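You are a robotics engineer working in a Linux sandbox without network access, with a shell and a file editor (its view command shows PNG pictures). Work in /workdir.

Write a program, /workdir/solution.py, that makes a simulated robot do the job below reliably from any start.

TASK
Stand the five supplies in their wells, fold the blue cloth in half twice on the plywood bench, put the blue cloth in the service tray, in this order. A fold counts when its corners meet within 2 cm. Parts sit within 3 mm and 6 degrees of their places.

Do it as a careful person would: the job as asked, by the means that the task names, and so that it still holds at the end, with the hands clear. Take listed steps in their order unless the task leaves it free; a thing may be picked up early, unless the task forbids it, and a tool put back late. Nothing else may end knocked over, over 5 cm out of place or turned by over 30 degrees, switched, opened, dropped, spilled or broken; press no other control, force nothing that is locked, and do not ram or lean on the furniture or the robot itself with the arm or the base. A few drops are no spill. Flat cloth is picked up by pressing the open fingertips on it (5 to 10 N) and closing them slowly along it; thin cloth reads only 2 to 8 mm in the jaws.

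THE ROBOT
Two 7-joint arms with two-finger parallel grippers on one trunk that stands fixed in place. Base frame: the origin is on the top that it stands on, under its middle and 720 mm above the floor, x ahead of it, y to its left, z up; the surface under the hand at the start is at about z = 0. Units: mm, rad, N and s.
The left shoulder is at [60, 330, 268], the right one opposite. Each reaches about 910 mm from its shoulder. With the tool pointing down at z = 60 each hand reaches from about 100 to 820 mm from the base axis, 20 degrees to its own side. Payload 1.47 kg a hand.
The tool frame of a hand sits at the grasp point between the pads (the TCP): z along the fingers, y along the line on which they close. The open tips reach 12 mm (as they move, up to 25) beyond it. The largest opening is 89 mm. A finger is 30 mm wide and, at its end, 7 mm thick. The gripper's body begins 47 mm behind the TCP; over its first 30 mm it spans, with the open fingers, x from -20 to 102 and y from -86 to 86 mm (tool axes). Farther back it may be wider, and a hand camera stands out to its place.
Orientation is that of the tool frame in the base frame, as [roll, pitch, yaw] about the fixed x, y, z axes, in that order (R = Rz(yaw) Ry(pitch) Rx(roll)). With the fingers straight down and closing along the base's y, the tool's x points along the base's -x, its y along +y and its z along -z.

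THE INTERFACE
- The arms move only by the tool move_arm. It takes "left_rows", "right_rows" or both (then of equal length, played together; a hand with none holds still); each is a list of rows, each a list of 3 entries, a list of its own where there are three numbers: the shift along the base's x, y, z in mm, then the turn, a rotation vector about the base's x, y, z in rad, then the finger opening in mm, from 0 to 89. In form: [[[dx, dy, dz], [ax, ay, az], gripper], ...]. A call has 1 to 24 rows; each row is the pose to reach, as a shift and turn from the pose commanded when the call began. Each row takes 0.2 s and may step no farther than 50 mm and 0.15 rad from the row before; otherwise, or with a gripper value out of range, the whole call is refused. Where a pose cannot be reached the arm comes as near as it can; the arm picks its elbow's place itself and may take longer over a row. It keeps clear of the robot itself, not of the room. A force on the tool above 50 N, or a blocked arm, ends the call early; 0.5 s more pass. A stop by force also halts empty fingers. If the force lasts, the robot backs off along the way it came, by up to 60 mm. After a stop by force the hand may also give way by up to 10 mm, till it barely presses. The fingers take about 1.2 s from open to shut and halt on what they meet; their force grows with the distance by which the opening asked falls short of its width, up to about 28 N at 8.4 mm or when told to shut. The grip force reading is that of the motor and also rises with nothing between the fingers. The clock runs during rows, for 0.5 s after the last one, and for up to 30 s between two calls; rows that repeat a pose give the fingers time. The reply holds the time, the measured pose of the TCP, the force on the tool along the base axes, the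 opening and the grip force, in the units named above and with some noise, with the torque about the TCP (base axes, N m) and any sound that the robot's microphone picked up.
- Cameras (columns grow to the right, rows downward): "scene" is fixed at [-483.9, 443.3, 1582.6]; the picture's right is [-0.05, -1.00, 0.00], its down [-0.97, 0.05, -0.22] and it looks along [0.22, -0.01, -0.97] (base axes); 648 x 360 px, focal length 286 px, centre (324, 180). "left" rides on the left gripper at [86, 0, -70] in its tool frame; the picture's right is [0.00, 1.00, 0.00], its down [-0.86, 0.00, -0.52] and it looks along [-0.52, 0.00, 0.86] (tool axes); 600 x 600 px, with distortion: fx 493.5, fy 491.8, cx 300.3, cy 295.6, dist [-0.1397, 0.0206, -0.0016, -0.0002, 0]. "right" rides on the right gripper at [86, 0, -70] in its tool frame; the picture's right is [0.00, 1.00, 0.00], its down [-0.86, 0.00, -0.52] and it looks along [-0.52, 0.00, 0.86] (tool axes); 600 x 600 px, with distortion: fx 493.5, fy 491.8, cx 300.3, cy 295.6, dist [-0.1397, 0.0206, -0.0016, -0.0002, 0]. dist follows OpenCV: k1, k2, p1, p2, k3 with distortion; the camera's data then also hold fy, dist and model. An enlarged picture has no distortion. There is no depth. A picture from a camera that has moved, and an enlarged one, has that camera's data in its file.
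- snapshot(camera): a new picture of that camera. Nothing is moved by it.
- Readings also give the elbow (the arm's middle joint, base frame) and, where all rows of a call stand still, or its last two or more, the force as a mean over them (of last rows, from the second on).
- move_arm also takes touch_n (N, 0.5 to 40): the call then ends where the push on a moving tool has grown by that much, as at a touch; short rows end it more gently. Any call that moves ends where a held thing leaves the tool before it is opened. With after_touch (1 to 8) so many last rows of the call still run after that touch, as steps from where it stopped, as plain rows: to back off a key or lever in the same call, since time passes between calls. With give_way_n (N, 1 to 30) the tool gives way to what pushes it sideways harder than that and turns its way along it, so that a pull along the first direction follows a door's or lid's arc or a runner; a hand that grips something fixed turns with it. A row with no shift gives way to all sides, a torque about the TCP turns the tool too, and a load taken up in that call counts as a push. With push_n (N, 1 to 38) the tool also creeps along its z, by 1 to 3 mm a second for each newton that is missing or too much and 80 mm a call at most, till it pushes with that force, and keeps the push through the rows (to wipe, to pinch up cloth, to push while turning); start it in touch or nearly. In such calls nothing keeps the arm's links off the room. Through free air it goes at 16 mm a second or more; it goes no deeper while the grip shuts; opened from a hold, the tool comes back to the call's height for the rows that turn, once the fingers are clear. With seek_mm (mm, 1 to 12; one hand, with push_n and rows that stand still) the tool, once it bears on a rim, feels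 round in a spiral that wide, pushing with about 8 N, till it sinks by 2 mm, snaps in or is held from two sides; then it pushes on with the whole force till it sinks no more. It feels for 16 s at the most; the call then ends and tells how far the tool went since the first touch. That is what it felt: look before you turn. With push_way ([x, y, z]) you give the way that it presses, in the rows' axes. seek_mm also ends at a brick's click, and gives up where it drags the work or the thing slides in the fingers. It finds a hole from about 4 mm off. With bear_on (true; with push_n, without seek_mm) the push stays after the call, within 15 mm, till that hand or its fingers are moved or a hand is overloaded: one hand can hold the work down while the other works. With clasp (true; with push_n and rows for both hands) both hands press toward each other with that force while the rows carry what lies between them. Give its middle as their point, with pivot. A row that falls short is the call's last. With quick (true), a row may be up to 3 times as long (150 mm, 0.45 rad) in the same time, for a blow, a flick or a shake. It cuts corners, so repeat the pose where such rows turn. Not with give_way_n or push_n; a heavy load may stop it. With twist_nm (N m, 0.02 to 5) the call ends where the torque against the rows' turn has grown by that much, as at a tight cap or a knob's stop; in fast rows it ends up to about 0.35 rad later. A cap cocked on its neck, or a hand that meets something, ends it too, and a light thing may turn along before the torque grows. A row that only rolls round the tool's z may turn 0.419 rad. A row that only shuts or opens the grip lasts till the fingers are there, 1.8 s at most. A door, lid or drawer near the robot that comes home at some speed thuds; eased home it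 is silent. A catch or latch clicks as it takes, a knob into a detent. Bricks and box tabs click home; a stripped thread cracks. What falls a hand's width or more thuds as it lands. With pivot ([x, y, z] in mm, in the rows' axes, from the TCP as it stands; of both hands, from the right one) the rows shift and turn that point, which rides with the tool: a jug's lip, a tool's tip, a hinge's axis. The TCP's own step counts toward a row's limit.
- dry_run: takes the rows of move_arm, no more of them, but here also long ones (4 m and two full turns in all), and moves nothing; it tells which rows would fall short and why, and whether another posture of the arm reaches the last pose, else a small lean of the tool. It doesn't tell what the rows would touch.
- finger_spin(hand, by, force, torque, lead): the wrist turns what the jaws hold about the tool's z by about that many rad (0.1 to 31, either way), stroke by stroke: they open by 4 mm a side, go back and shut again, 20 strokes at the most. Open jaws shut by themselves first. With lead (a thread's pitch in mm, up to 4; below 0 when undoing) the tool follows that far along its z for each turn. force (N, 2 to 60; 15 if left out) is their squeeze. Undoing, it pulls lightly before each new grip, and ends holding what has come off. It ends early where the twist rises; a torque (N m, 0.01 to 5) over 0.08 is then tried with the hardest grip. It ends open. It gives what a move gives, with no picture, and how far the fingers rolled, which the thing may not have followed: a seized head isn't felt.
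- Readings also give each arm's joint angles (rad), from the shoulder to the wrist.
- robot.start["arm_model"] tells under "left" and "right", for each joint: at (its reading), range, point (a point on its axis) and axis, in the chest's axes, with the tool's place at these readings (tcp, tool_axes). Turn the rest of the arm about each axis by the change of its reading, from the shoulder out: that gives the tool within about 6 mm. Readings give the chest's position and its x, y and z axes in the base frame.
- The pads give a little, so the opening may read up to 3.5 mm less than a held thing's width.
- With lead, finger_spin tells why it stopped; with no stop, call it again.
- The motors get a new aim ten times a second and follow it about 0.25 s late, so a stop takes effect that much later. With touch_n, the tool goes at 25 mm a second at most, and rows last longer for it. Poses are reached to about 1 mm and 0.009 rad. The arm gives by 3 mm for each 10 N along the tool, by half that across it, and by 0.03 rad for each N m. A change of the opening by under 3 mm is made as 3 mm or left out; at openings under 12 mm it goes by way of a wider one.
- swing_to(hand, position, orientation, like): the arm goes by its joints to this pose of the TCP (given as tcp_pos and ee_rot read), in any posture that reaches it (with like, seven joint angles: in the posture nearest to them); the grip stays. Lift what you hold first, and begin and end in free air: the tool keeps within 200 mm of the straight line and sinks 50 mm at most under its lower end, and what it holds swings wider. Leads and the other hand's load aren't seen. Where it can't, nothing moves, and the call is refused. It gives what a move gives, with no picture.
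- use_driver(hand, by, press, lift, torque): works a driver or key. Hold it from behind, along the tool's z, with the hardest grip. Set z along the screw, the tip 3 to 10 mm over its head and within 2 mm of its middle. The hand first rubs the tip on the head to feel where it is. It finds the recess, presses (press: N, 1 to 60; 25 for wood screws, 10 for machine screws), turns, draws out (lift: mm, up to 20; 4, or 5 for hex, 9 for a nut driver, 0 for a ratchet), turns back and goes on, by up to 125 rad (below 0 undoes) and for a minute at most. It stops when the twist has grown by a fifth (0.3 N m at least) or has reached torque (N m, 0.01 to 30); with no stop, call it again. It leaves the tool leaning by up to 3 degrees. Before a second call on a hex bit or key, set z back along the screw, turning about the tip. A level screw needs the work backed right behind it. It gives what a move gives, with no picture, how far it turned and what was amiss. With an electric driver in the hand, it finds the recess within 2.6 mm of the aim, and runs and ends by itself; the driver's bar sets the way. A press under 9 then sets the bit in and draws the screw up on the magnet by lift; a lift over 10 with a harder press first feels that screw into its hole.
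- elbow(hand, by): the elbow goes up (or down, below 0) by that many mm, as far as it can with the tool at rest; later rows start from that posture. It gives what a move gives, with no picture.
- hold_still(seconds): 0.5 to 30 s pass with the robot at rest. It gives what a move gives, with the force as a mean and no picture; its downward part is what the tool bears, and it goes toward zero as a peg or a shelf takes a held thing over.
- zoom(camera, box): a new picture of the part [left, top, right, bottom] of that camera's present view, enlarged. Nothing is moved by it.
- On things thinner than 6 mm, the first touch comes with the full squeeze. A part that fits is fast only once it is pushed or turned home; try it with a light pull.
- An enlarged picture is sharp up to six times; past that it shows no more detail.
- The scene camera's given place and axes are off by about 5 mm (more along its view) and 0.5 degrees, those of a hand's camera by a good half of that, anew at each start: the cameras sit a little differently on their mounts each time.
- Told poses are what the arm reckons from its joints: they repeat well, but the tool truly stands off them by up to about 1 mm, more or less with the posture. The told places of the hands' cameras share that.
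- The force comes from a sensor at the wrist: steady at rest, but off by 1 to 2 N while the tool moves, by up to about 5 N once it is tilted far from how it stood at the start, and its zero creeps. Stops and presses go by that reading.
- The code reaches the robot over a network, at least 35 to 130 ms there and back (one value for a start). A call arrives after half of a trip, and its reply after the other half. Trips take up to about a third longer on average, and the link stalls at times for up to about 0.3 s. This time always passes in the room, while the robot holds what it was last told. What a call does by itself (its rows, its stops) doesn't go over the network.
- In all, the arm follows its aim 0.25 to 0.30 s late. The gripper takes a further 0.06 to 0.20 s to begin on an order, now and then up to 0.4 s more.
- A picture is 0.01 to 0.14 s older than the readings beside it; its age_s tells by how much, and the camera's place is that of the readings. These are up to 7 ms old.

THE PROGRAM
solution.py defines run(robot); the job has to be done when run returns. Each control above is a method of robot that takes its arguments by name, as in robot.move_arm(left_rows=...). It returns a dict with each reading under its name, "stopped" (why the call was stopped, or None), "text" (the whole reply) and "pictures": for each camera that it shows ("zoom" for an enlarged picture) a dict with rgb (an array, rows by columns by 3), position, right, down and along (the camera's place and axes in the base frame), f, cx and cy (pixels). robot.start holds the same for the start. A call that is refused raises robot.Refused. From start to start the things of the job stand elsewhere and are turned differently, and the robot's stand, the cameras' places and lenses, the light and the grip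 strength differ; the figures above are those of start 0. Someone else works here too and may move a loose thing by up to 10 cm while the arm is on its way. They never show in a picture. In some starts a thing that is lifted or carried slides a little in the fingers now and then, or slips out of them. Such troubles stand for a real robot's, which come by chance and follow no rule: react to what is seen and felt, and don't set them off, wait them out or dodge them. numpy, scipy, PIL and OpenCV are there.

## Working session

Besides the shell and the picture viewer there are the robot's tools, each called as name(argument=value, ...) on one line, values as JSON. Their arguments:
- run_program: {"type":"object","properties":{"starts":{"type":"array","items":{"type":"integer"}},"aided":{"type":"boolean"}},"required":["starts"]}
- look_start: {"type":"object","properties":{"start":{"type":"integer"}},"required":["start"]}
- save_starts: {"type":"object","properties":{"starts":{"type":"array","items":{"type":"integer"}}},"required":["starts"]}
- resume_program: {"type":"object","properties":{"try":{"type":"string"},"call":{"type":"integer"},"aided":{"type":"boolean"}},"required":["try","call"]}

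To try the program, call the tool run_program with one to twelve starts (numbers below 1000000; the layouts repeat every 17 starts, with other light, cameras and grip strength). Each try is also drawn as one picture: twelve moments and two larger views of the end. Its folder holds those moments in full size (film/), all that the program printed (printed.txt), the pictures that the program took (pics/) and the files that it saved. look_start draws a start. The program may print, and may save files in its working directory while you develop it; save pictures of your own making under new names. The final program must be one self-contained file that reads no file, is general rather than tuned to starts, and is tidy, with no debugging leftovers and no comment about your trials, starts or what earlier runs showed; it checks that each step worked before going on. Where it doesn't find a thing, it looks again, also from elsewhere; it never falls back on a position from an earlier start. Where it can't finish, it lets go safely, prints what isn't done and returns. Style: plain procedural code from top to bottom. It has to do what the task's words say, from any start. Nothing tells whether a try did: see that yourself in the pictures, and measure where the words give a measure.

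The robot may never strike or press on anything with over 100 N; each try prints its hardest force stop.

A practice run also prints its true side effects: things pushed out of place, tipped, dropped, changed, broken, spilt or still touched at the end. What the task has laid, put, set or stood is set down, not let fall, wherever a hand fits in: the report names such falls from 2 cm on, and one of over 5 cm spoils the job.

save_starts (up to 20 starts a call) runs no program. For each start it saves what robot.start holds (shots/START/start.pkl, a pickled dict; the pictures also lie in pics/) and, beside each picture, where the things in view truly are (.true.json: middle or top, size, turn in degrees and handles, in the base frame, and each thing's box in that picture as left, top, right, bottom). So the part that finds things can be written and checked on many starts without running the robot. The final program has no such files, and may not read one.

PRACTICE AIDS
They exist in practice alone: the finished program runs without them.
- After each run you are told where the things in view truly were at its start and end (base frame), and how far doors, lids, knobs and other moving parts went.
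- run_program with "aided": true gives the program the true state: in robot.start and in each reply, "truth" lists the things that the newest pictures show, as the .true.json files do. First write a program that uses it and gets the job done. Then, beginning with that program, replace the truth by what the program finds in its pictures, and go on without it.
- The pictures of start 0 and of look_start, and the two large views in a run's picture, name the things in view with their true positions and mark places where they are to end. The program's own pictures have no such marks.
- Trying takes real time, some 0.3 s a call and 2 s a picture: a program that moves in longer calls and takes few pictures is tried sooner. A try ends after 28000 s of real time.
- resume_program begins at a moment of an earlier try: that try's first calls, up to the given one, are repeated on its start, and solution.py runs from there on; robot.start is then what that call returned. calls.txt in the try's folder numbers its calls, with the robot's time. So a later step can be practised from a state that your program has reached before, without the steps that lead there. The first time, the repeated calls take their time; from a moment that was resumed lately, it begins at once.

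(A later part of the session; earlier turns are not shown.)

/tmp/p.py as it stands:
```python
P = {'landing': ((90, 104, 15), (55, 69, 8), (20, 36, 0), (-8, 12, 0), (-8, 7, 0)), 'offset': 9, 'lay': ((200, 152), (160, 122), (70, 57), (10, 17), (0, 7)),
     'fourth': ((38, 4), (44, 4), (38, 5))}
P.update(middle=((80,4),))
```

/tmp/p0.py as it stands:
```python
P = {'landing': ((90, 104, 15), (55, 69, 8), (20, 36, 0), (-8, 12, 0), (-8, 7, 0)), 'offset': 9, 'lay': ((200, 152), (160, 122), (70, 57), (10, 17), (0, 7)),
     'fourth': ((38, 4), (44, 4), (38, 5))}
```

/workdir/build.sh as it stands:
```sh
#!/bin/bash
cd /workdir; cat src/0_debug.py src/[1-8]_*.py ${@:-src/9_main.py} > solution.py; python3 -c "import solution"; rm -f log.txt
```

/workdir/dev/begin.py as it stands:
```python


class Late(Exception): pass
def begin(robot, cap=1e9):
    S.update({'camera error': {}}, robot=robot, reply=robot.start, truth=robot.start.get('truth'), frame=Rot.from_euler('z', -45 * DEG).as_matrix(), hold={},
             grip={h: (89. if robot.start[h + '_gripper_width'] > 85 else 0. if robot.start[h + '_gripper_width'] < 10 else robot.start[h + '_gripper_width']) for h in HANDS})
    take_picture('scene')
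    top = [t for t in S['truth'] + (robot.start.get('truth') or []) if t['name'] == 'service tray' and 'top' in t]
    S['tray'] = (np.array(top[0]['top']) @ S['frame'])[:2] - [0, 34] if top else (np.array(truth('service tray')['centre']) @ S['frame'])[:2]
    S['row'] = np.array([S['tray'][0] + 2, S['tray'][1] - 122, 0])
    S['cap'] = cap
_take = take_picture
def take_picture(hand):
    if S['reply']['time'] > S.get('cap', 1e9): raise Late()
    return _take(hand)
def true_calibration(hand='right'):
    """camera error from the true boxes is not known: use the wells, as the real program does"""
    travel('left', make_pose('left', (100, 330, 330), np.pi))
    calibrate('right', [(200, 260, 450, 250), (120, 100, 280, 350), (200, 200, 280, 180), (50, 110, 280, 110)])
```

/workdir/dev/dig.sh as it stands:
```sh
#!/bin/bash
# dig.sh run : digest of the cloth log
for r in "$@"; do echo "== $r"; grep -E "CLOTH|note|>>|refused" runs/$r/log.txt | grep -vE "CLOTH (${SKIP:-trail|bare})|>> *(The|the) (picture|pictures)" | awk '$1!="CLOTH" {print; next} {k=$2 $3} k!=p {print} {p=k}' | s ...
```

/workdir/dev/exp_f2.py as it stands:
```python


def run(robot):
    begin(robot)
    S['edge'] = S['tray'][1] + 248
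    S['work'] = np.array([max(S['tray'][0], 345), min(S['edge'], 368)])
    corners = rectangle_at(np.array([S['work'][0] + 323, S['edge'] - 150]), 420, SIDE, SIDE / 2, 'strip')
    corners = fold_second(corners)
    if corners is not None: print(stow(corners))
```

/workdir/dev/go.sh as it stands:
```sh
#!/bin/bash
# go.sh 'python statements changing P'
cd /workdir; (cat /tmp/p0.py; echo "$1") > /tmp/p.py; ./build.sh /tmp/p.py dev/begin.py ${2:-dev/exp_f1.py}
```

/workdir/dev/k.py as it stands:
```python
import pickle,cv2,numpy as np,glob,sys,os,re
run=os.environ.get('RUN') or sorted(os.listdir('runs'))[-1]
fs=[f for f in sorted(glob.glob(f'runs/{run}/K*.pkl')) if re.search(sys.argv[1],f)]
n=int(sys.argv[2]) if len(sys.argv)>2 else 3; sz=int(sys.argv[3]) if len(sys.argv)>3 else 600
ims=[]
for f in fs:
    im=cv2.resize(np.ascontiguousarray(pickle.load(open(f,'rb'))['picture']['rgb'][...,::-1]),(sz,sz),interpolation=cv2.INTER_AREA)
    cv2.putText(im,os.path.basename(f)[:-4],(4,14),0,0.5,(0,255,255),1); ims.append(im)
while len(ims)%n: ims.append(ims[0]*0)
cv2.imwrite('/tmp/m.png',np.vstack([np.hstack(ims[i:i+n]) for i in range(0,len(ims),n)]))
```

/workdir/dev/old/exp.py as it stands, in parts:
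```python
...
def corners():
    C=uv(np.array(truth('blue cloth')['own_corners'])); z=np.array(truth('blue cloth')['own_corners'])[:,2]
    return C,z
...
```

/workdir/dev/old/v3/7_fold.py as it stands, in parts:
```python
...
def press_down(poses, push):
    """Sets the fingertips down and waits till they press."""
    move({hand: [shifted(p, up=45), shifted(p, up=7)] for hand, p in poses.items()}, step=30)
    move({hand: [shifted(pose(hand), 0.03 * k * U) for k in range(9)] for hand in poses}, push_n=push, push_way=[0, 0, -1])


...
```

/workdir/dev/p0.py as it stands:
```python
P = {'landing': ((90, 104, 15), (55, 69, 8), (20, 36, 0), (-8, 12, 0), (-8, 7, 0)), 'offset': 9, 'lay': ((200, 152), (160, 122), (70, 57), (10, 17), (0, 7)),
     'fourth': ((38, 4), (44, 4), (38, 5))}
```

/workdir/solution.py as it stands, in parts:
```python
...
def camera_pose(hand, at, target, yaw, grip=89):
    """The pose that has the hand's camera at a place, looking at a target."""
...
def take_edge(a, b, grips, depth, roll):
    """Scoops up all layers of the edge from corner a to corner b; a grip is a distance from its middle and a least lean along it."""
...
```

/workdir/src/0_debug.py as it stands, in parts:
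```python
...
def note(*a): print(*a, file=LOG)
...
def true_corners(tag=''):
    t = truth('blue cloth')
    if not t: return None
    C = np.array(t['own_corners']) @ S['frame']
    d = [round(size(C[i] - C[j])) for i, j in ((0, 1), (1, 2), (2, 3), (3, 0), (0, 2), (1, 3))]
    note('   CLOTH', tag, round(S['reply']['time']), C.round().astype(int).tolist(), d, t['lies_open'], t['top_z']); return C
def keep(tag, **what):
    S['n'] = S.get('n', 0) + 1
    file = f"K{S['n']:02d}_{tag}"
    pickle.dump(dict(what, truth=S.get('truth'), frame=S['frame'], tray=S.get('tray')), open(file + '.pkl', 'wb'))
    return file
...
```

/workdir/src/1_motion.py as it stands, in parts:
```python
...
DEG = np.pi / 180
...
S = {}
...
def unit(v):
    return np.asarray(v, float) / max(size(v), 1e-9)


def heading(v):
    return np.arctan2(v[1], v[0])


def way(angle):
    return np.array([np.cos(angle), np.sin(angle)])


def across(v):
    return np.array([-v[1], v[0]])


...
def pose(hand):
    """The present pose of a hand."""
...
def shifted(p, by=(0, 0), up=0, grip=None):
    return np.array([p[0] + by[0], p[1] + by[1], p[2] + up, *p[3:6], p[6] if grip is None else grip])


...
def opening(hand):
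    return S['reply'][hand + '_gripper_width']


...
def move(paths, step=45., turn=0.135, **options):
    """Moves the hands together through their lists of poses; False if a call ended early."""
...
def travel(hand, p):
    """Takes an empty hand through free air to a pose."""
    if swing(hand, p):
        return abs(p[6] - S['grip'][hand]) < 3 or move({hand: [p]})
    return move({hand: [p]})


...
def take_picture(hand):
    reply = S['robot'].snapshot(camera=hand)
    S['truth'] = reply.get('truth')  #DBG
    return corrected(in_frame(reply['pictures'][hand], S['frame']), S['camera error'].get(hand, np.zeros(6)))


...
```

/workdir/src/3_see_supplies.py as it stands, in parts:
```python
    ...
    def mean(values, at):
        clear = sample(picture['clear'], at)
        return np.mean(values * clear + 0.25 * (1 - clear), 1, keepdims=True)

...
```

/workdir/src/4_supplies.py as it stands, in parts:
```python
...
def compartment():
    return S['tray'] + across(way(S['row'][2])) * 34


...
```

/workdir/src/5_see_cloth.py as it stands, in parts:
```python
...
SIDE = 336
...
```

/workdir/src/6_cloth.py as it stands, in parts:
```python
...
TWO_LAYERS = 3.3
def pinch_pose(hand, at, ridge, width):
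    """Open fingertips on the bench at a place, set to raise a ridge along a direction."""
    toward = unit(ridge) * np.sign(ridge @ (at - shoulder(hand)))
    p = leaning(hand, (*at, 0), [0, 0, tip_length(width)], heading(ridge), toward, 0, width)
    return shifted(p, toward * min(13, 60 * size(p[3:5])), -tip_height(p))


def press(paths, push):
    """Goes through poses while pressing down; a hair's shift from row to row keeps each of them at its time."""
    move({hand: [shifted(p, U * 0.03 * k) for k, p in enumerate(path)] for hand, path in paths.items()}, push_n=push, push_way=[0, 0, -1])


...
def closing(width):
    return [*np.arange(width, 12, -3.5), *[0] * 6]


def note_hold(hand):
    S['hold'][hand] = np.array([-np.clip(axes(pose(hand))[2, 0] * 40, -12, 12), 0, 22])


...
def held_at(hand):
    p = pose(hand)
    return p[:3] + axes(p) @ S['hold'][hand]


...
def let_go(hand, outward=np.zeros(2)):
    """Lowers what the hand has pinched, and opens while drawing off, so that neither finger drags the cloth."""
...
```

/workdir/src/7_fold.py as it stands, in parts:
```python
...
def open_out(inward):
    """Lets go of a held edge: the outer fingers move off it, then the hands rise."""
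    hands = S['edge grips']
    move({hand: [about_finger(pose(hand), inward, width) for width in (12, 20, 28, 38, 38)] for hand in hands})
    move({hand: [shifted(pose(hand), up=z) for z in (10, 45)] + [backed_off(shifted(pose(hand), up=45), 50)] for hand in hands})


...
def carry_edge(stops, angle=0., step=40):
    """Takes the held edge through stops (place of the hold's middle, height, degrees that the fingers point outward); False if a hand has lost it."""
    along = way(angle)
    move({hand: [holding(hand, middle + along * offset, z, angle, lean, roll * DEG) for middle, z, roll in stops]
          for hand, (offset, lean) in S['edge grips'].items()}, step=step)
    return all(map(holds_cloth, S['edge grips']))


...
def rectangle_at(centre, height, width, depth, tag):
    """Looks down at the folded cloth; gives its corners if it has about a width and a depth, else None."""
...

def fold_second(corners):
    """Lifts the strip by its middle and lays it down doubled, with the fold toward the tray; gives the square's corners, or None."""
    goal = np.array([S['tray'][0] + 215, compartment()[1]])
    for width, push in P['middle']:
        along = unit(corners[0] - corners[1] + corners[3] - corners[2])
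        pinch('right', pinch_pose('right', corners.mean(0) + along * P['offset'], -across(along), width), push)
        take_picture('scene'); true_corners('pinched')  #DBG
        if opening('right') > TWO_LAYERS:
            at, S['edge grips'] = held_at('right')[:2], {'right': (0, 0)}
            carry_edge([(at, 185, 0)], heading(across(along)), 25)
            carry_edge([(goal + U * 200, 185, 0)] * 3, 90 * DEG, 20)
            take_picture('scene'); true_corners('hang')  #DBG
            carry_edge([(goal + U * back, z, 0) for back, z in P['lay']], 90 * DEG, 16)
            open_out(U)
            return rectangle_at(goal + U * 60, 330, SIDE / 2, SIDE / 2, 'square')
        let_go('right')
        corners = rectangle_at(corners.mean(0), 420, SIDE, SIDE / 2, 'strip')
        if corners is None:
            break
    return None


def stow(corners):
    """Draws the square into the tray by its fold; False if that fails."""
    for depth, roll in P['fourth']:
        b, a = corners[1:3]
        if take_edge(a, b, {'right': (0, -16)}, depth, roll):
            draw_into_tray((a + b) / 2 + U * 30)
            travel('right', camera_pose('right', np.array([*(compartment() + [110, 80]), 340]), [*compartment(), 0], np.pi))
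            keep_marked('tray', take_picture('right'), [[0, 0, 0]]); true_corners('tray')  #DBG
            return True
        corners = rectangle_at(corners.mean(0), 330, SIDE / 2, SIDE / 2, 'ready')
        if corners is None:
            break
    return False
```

View /tmp/m.png

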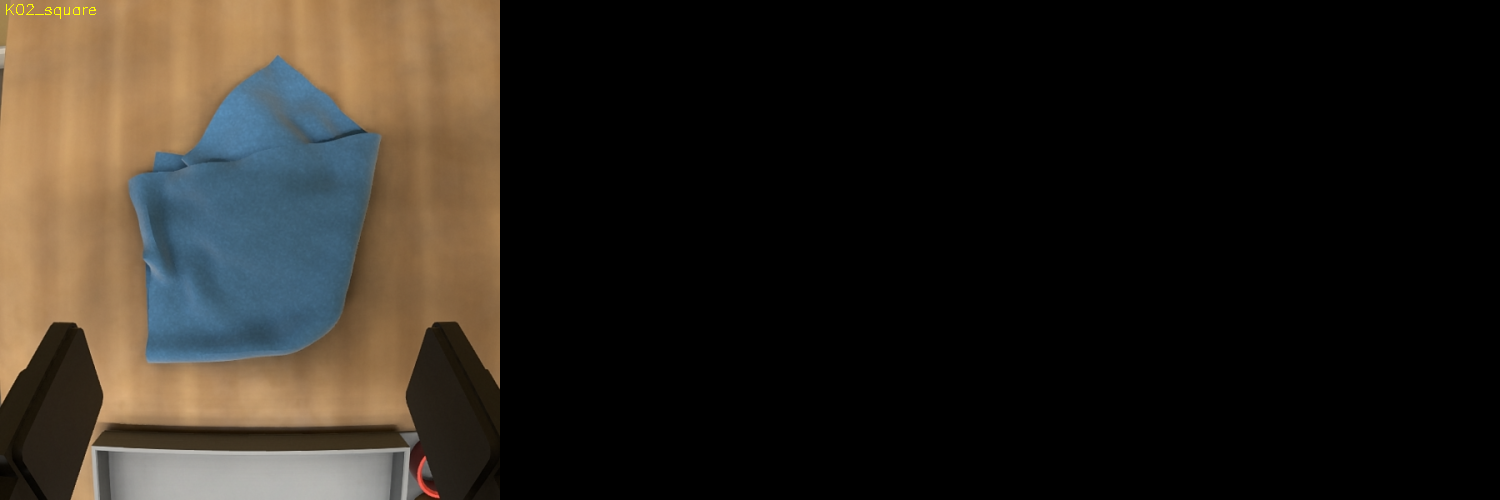

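```bash
cd /workdir && python3 - <<'E'
s=open('src/7_fold.py').read()
old=s[s.index('def fold_second('):s.index('def stow(')]
new='''def pinch_middle(corners):
    """Pinches both layers across the strip's middle; where the ridge keeps the jaws apart, it pinches again a little to one side."""
    along = unit(corners[0] - corners[1] + corners[3] - corners[2])
    for offset, width, push in P['middle']:
        p = pinch_pose('right', corners.mean(0) + along * offset, -across(along), width)
        if S['grip']['right'] == 0:
            move({'right': [shifted(pose('right'), up=2), shifted(pose('right'), up=4, grip=width), shifted(p, up=9)]})
            press({'right': [pose('right')] * 9}, push)
        else:
            travel('right', shifted(p, up=110))
            press_down({'right': p}, push)
        press({'right': [shifted(pose('right'), grip=width) for width in closing(width)]}, push)
        note_hold('right')
        note('   note middle', offset, width, opening('right')); take_picture('scene'); true_corners('pinched')  #DBG
        if TWO_LAYERS < opening('right') < P['stall']:
            return heading(across(along))
    let_go('right')
    return None


def fold_second(corners):
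    """Lifts the strip by its middle and lays it down doubled, with the fold toward the tray; gives the square's corners, or None."""
    goal = np.array([S['tray'][0] + 215, compartment()[1]])
    angle = pinch_middle(corners)
    if angle is None:
        return None
    at, S['edge grips'] = held_at('right')[:2], {'right': (0, 0)}
    carry_edge([(at, 185, 0)], angle, 25)
    carry_edge([(goal + U * 200, 185, 0)] * 3, 90 * DEG, 20)
    take_picture('scene'); true_corners('hang')  #DBG
    carry_edge([(goal + U * back, z, 0) for back, z in P['lay']], 90 * DEG, 16)
    open_out(U)
    return rectangle_at(goal + U * 60, 330, SIDE / 2, SIDE / 2, 'square')


'''
s=s.replace(old,new)
open('src/7_fold.py','w').write(s)
E
dev/go.sh "P.update(middle=((8,56,6),(14,50,6),(18,50,6)), stall=7)" dev/exp_f2.py
```

```text
(no output)
```

resume_program(try="071_start8", call=84, aided=true)

```text
start 8: the program ran to its end; ended at 217 s after 19 calls; force stops 0; side effects: none; picture: runs/078_start8/film.png
truly, at the start (base frame, mm): contact spray can middle [76.0, 152.0, 19.0], turned -132.0 degrees; flux bottle middle [118.0, 45.0, 47.0], turned 135.0 degrees; solder tube middle [151.0, -103.0, 12.0], turned 139.0 degrees; glue tube middle [312.0, 3.0, 42.0], turned -110.0 degrees; paste jar middle [273.0, 175.0, 22.0], turned -47.0 degrees; blue cloth middle [590.0, -598.0, 21.0], its own corners [[658.0, -687.0, 8.0], [667.0, -590.0, 1.0], [561.0, -501.0, 1.0], [540.0, -690.0, 1.0]], 20% lying open; plywood bench top [134.0, -219.0, 0.0], turned 135.0 degrees; service tray top [370.0, -153.0, 4.0], turned 135.0 degrees; service tray middle [346.0, -177.0, 15.0], turned 135.0 degrees; supplies mat middle [205.0, 35.0, 6.0], turned 135.0 degrees
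truly, at the end (base frame, mm): contact spray can middle [76.0, 152.0, 19.0], turned -132.0 degrees; flux bottle middle [118.0, 45.0, 47.0], turned 135.0 degrees; solder tube middle [151.0, -103.0, 12.0], turned 139.0 degrees; glue tube middle [312.0, 3.0, 42.0], turned -110.0 degrees; paste jar middle [273.0, 175.0, 22.0], turned -47.0 degrees; blue cloth middle [647.0, -346.0, 5.0], its own corners [[798.0, -389.0, 3.0], [602.0, -197.0, 13.0], [597.0, -189.0, 1.0], [806.0, -385.0, 1.0]], 44% lying open; plywood bench top [134.0, -219.0, 0.0], turned 135.0 degrees; service tray top [370.0, -153.0, 4.0], turned 135.0 degrees; service tray middle [346.0, -177.0, 15.0], turned 135.0 degrees; supplies mat middle [205.0, 35.0, 6.0], turned 135.0 degrees
```

```bash
cd /workdir; r=$(ls runs | tail -1); SKIP=trail dev/dig.sh $r; python3 dev/k.py 'square|bare|tray' 3 500;  grep -E "^ *(18[5-9]|19[0-9]|2[0-2][0-9])\.[0-9]" runs/$r/log.txt | cut -c1-90
```

```text
== 078_start8
C strip 180 [[852,286,3],[528,283,5],[525,286,1],[855,295,1]] [325,6,330,9,327,328] 0.5 18.0
sides strip [338. 166. 342. 164.] [0,5,2,1] 56922
middle 8 56 10.4
C pinched 195 [[838,285,3],[547,280,11],[542,285,1],[841,295,1]] [291,12,299,10,296,294] 0.46 24.0
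middle 14 50 10.0
C pinched 205 [[829,288,3],[558,282,13],[549,286,1],[833,297,1]] [272,15,284,10,280,276] 0.42 36.0
middle 18 50 10.0
C pinched 214 [[829,288,3],[572,284,13],[563,287,1],[832,297,1]] [258,16,269,10,267,260] 0.4 34.0
 185.9  r [696.9 206.5  28.3] l[-0.1 -0.3] y271 F[0.1 0.4 0.3] w55.5 T[-57.  14.   0.] q[-
 188.3  r [697.8 207.   23.7] l[ 0.  -0.2] y271 F[-1.3 -0.5  6.3] w56.0 T[-71.  85.  10.] 
 195.1  r [699.4 207.   27.1] l[0.4 0. ] y271 F[0.5 0.8 5.5] w10.4 T[-14.  -0.   0.] q[-0.
 196.4  r [701.2 205.   27. ] l[-0.2 -0.3] y271 F[0.  0.  0.1] w49.6 T[-21.   7.   0.] q[-
 198.8  r [702.2 205.8  24.8] l[ 0.  -0.1] y271 F[-0.6 -0.9  6.5] w50.0 T[-64.  35.  10.] 
 205.2  r [703.3 206.2  27.6] l[-0.2  0.1] y271 F[-0.5 -0.6  6.4] w10.0 T[-64.  21. -10.] 
 206.5  r [705.6 205.2  27.6] l[-0.4 -0.3] y272 F[-0.1 -0.   0.2] w50.0 T[-14. -14.   0.] 
 208.9  r [707.  205.8  24.6] l[-0.2 -0.2] y272 F[-1.3 -0.6  6.4] w50.8 T[-42.  28.   0.] 
 214.1  r [707.5 206.5  27.1] l[-0.  -0.1] y271 F[-0.   0.3  5.7] w10.0 T[-21.  21.  10.] 
 217.0  r [706.2 205.  132.6] l[-0.3 -0.3] y272 F[ 0.1  0.4 -0.2] w32.0 T[-71.  28.   0.] Traceback (most recent call last):
  File "/workdir/dev/k.py", line 10, in <module>
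    cv2.imwrite('/tmp/m.png',np.vstack([np.hstack(ims[i:i+n]) for i in range(0,len(ims),n)]))
                             ~~~~~~~~~^^^^^^^^^^^^^^^^^^^^^^^^^^^^^^^^^^^^^^^^^^^^^^^^^^^^^^
    return _nx.concatenate(arrs, 0, dtype=dtype, casting=casting)
           ~~~~~~~~~~~~~~~^^^^^^^^^^^^^^^^^^^^^^^^^^^^^^^^^^^^^^^
ValueError: need at least one array to concatenate
```

View /tmp/m.png

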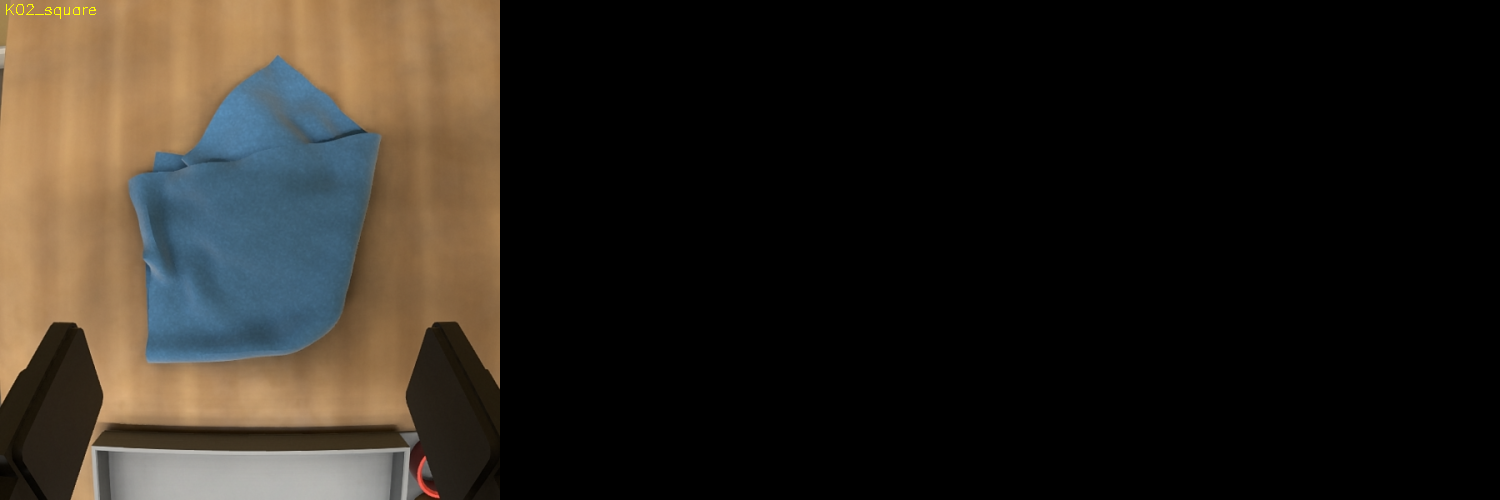

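```bash
cd /workdir && cat > dev/exp_s1.py <<'E'

def run(robot):
    begin(robot)
    for m, width, push, yaw in P['tests']:
        take_picture('scene'); C = true_corners('before')
        along = unit(C[0, :2] - C[1, :2])
        mid = (C[0, :2] + C[1, :2]) / 2 - across(along) * 80
        p = pinch_pose('right', mid + along * m, -across(way(heading(along) + yaw * DEG)), width)
        if pose('right')[2] > 100:
            travel('right', shifted(p, up=80))
        move({'right': [shifted(p, up=30), shifted(p, up=6)]}, step=30)
        press({'right': [pose('right')] * 8}, push)
        at = (pose('right')[:2] - mid) @ along
        press({'right': [shifted(pose('right'), grip=w) for w in closing(width)]}, push)
        w = opening('right')
        keep('p', picture=take_picture('right'))
        note('   note test', m, round(at, 1), 'phase', round((at + 6.875) % 13.75 - 6.875, 1), width, push, yaw, 'w', w)
        press({'right': [shifted(pose('right'), grip=w) for w in np.arange(16, width + 1, 5)]}, push)
        move({'right': [shifted(pose('right'), up=30)]})
    rectangle_at(mid, 300, SIDE, SIDE / 2, 'strip')
E
dev/go.sh "P.update(tests=((13,46,6,0),(-43,46,6,0),(71,46,6,0),(-100,46,6,0),(-17,46,6,0),(44,46,6,0),(-70,46,6,0),(99,46,6,0)))" dev/exp_s1.py
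```

```text
(no output)
```

resume_program(try="071_start8", call=84, aided=true)

```text
start 8: the program ran to its end; ended at 321 s after 63 calls; force stops 0; side effects: none; picture: runs/079_start8/film.png
truly, at the start (base frame, mm): contact spray can middle [76.0, 152.0, 19.0], turned -132.0 degrees; flux bottle middle [118.0, 45.0, 47.0], turned 135.0 degrees; solder tube middle [151.0, -103.0, 12.0], turned 139.0 degrees; glue tube middle [312.0, 3.0, 42.0], turned -110.0 degrees; paste jar middle [273.0, 175.0, 22.0], turned -47.0 degrees; blue cloth middle [590.0, -598.0, 21.0], its own corners [[658.0, -687.0, 8.0], [667.0, -590.0, 1.0], [561.0, -501.0, 1.0], [540.0, -690.0, 1.0]], 20% lying open; plywood bench top [134.0, -219.0, 0.0], turned 135.0 degrees; service tray top [370.0, -153.0, 4.0], turned 135.0 degrees; service tray middle [346.0, -177.0, 15.0], turned 135.0 degrees; supplies mat middle [205.0, 35.0, 6.0], turned 135.0 degrees
truly, at the end (base frame, mm): contact spray can middle [76.0, 152.0, 19.0], turned -132.0 degrees; flux bottle middle [118.0, 45.0, 47.0], turned 135.0 degrees; solder tube middle [151.0, -103.0, 12.0], turned 139.0 degrees; glue tube middle [312.0, 3.0, 42.0], turned -110.0 degrees; paste jar middle [273.0, 175.0, 22.0], turned -47.0 degrees; blue cloth middle [650.0, -352.0, 5.0], its own corners [[810.0, -386.0, 1.0], [597.0, -193.0, 8.0], [587.0, -186.0, 1.0], [819.0, -402.0, 1.0]], 47% lying open; plywood bench top [134.0, -219.0, 0.0], turned 135.0 degrees; service tray top [370.0, -153.0, 4.0], turned 135.0 degrees; service tray middle [346.0, -177.0, 15.0], turned 135.0 degrees; supplies mat middle [205.0, 35.0, 6.0], turned 135.0 degrees
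```

```bash
cd /workdir; r=$(ls runs | tail -1); SKIP=trail dev/dig.sh $r; python3 dev/k.py '_p\.|strip' 3 520
```

```text
== 079_start8
C before 178 [[852,286,3],[528,283,5],[525,286,1],[855,295,1]] [325,6,330,9,327,328] 0.5 18.0
test 13 14.1 phase 0.3 46 6 0 w 2.4
C before 201 [[846,293,3],[535,284,13],[526,286,1],[856,295,1]] [311,15,330,11,320,321] 0.5 18.0
test -43 -42.5 phase -1.3 46 6 0 w 10.4
C before 214 [[844,295,3],[537,284,12],[528,286,1],[855,296,1]] [307,14,328,12,316,319] 0.49 18.0
test 71 71.9 phase 3.2 46 6 0 w 10.4
C before 227 [[848,295,3],[548,284,12],[539,284,1],[859,296,1]] [300,14,321,12,309,312] 0.48 18.0
test -100 -99.6 phase -3.3 46 6 0 w 2.4
C before 247 [[848,295,3],[543,283,8],[534,276,1],[859,296,1]] [305,13,326,12,314,316] 0.47 22.0
test -17 -17.0 phase -3.2 46 6 0 w 9.6
C before 261 [[851,293,3],[540,286,7],[531,281,1],[863,293,1]] [311,12,333,12,321,323] 0.48 17.0
test 44 45.2 phase 3.9 46 6 0 w 10.4
C before 276 [[853,298,3],[551,286,8],[542,281,1],[865,299,1]] [302,13,324,12,312,314] 0.48 18.0
test -70 -67.2 phase 1.5 46 6 0 w 3.6
C before 296 [[850,298,3],[551,289,9],[539,286,1],[862,299,1]] [299,15,323,12,311,311] 0.48 25.0
test 99 99.9 phase 3.6 46 6 0 w 3.2
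C strip 320 [[846,300,1],[559,286,8],[547,284,1],[863,295,1]] [288,14,317,18,300,305] 0.47 26.0
sides strip [323. 166. 314. 164.] [5,4,1,2] 53172
```

View /tmp/m.png

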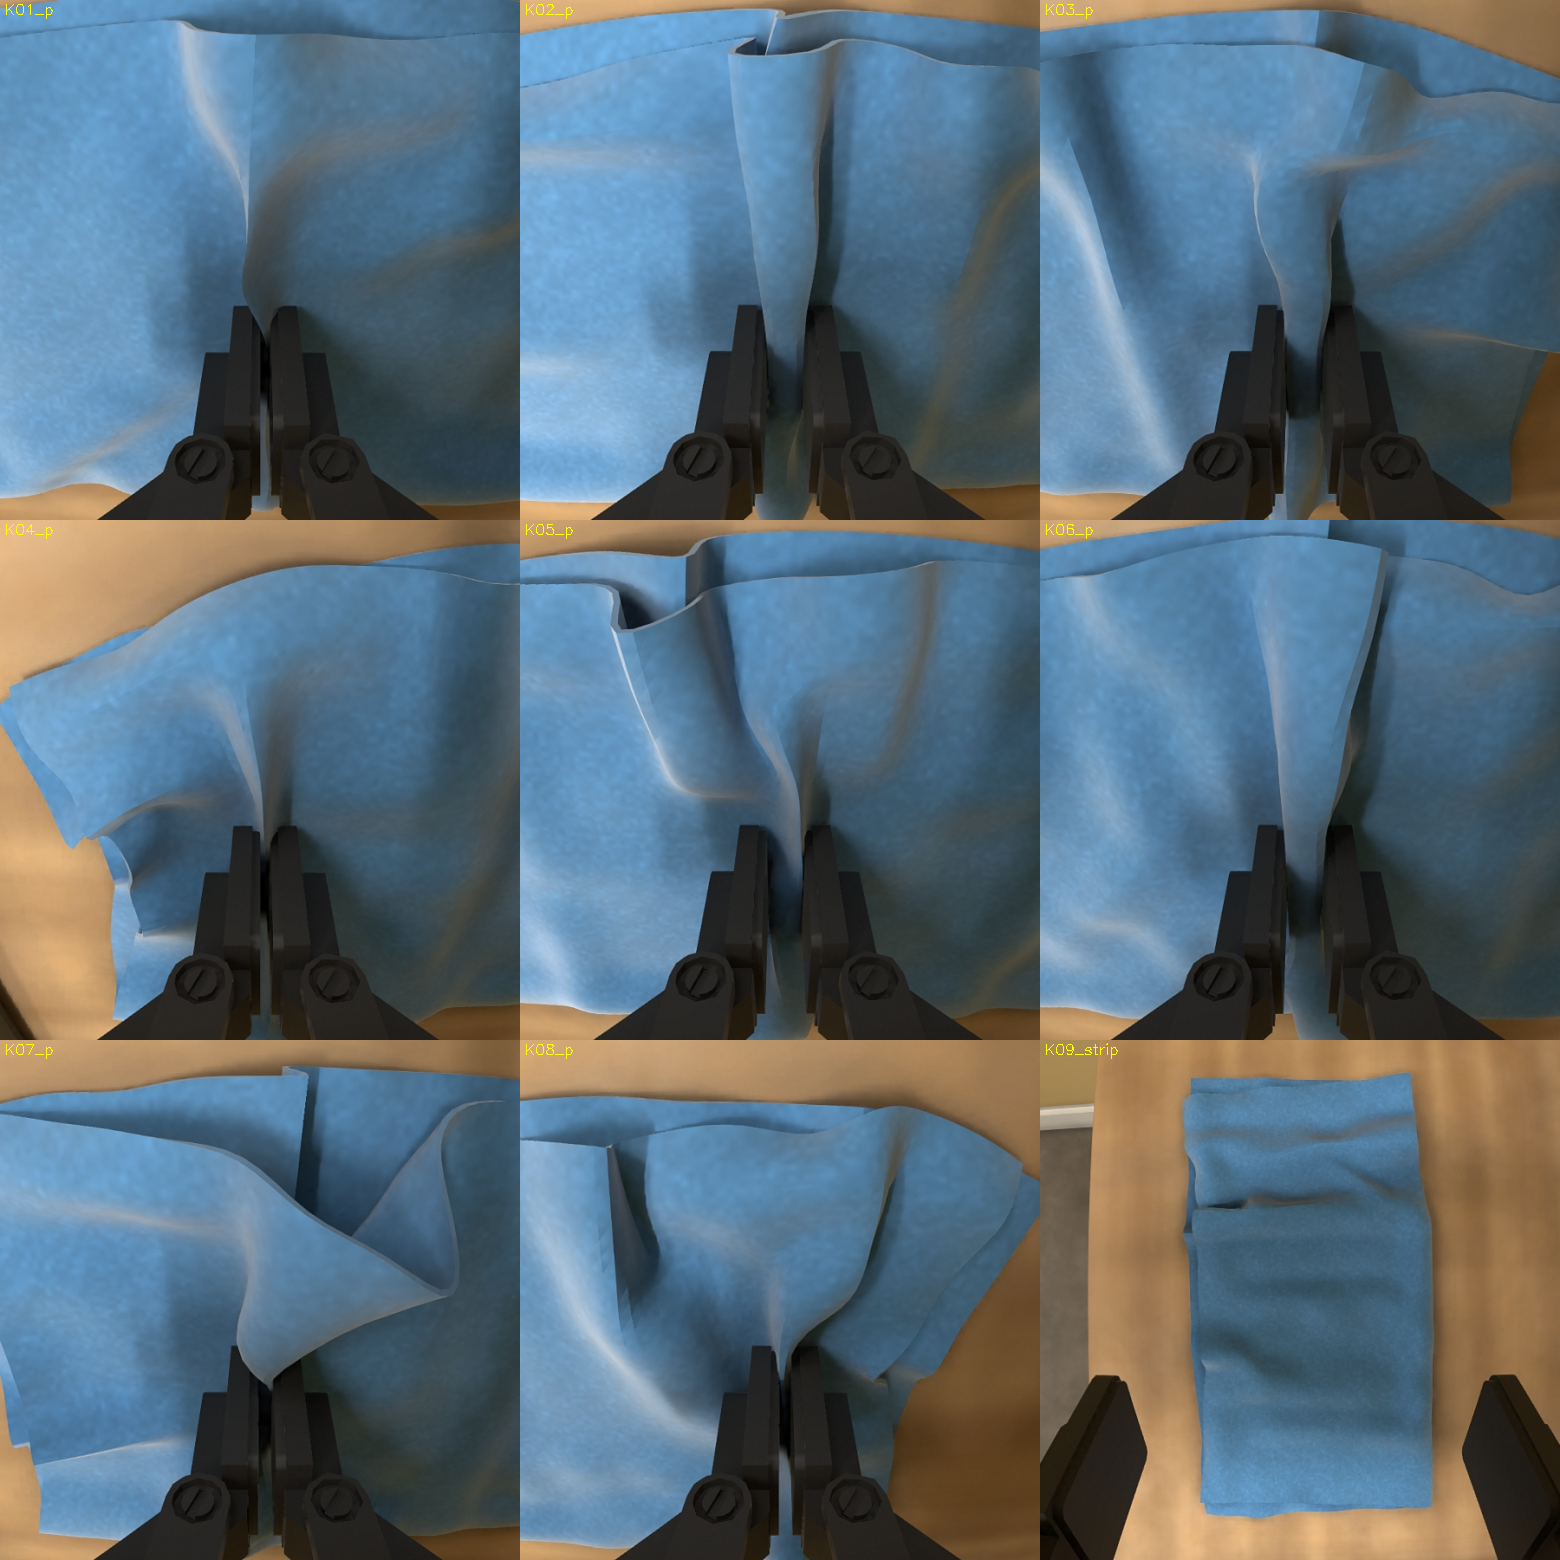

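```bash
cd /workdir && grep -n "second\|for depth, roll in" runs/071_start0/solution.py | head; cat > dev/exp_d1.py <<'E'

def run(robot):
    begin(robot)
    S['edge'] = S['tray'][1] + 248
    S['work'] = np.array([max(S['tray'][0], 345), min(S['edge'], 368)])
    corners = rectangle_at(np.array([S['work'][0] + 323, S['edge'] - 150]), 420, SIDE, SIDE / 2, 'strip')
    for depth, roll in P['second']:
        a, far_a, far_b, b = corners
        if take_edge(a, b, {'right': (P['side'], 0)}, depth, roll):
            along = unit(b - a)
            start, goal = (a + b) / 2 - across(along) * S['held depth'], (far_a + far_b) / 2 + across(along) * S['held depth']
            travel('left', camera_pose('left', np.array([480, 400, 260]), [660, 210, 50], -45 * DEG))
            for k, stops in enumerate(P['way']):
                carry_edge([(start + (goal - start) * s, z, roll) for s, z, roll in stops], heading(along), 20)
                keep('way', picture=take_picture('left')); true_corners('way')
            open_out(across(along))
            rectangle_at(goal + U * 60, 330, SIDE / 2, SIDE / 2, 'square')
            return
        corners = rectangle_at(corners.mean(0), 420, SIDE, SIDE / 2, 'strip')
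E
dev/go.sh "P.update(second=((30,3),(30,4),(42,3)), side=0, way=(((0.25,80,0),),((0.5,138,0),),((0.68,104,10),(0.8,69,10)),((0.93,36,10),),((1.02,14,10),(1.02,10,10))))" dev/exp_d1.py
```

```text
972:def crossing(first, second):
973:    return first[0] + first[1] * np.linalg.solve(np.array([first[1], -second[1]]).T, second[0] - first[0])[0]
978:    first, second = [fit_edge(outline, guess + along * 10, guess + along * length) for along, length in zip(ways, reach)]
979:    return crossing(first, second) if min(first[2], second[2]) > 0.45 and abs(first[1] @ second[1]) < 0.4 else guess
1406:def fold_second(corners):
1461:            if corners is not None and fold_second(corners) and stow():
```

resume_program(try="071_start8", call=84, aided=true)

```text
start 8: the program ran to its end; ended at 220 s after 30 calls; force stops 0; side effects: none; picture: runs/080_start8/film.png
truly, at the start (base frame, mm): contact spray can middle [76.0, 152.0, 19.0], turned -132.0 degrees; flux bottle middle [118.0, 45.0, 47.0], turned 135.0 degrees; solder tube middle [151.0, -103.0, 12.0], turned 139.0 degrees; glue tube middle [312.0, 3.0, 42.0], turned -110.0 degrees; paste jar middle [273.0, 175.0, 22.0], turned -47.0 degrees; blue cloth middle [590.0, -598.0, 21.0], its own corners [[658.0, -687.0, 8.0], [667.0, -590.0, 1.0], [561.0, -501.0, 1.0], [540.0, -690.0, 1.0]], 20% lying open; plywood bench top [134.0, -219.0, 0.0], turned 135.0 degrees; service tray top [370.0, -153.0, 4.0], turned 135.0 degrees; service tray middle [346.0, -177.0, 15.0], turned 135.0 degrees; supplies mat middle [205.0, 35.0, 6.0], turned 135.0 degrees
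truly, at the end (base frame, mm): contact spray can middle [76.0, 152.0, 19.0], turned -132.0 degrees; flux bottle middle [118.0, 45.0, 47.0], turned 135.0 degrees; solder tube middle [151.0, -103.0, 12.0], turned 139.0 degrees; glue tube middle [312.0, 3.0, 42.0], turned -110.0 degrees; paste jar middle [273.0, 175.0, 22.0], turned -47.0 degrees; blue cloth middle [552.0, -260.0, 5.0], its own corners [[558.0, -146.0, 15.0], [555.0, -154.0, 3.0], [556.0, -151.0, 1.0], [557.0, -153.0, 27.0]], 26% lying open; plywood bench top [134.0, -219.0, 0.0], turned 135.0 degrees; service tray top [366.0, -149.0, 4.0], turned 136.0 degrees; service tray middle [342.0, -174.0, 15.0], turned 136.0 degrees; supplies mat middle [205.0, 35.0, 6.0], turned 135.0 degrees
```

```bash
cd /workdir; r=$(ls runs | tail -1); SKIP=trail dev/dig.sh $r; rm /tmp/m.png; python3 dev/k.py 'bare|way|square' 4 450
```

```text
== 080_start8
C strip 180 [[852,286,3],[528,283,5],[525,286,1],[855,295,1]] [325,6,330,9,327,328] 0.5 18.0
sides strip [338. 166. 342. 165.] [1,5,2,1] 56893
bare right 0.0 6.8
C bare 193 [[849,274,31],[529,281,5],[527,285,1],[854,280,27]] [321,6,328,9,324,326] 0.47 47.0
C way 201 [[789,281,92],[529,281,5],[527,285,1],[802,273,87]] [274,6,288,16,278,285] 0.39 98.0
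C way 202 [[710,284,135],[529,281,5],[527,285,1],[723,274,127]] [223,6,234,19,227,230] 0.29 150.0
C way 205 [[621,287,71],[529,281,5],[527,285,1],[637,274,72]] [113,6,132,21,117,127] 0.26 81.0
C way 206 [[583,288,45],[529,281,5],[527,285,1],[591,280,49]] [68,6,80,12,72,76] 0.26 51.0
C way 207 [[540,272,51],[518,284,3],[517,288,1],[557,266,50]] [54,5,67,19,57,64] 0.25 51.0
C square 220 [[498,291,15],[501,284,3],[500,286,1],[502,286,27]] [15,4,26,14,15,24] 0.26 27.0
sides square [170. 176. 166. 173.] [1,0,0,2] 29182
```

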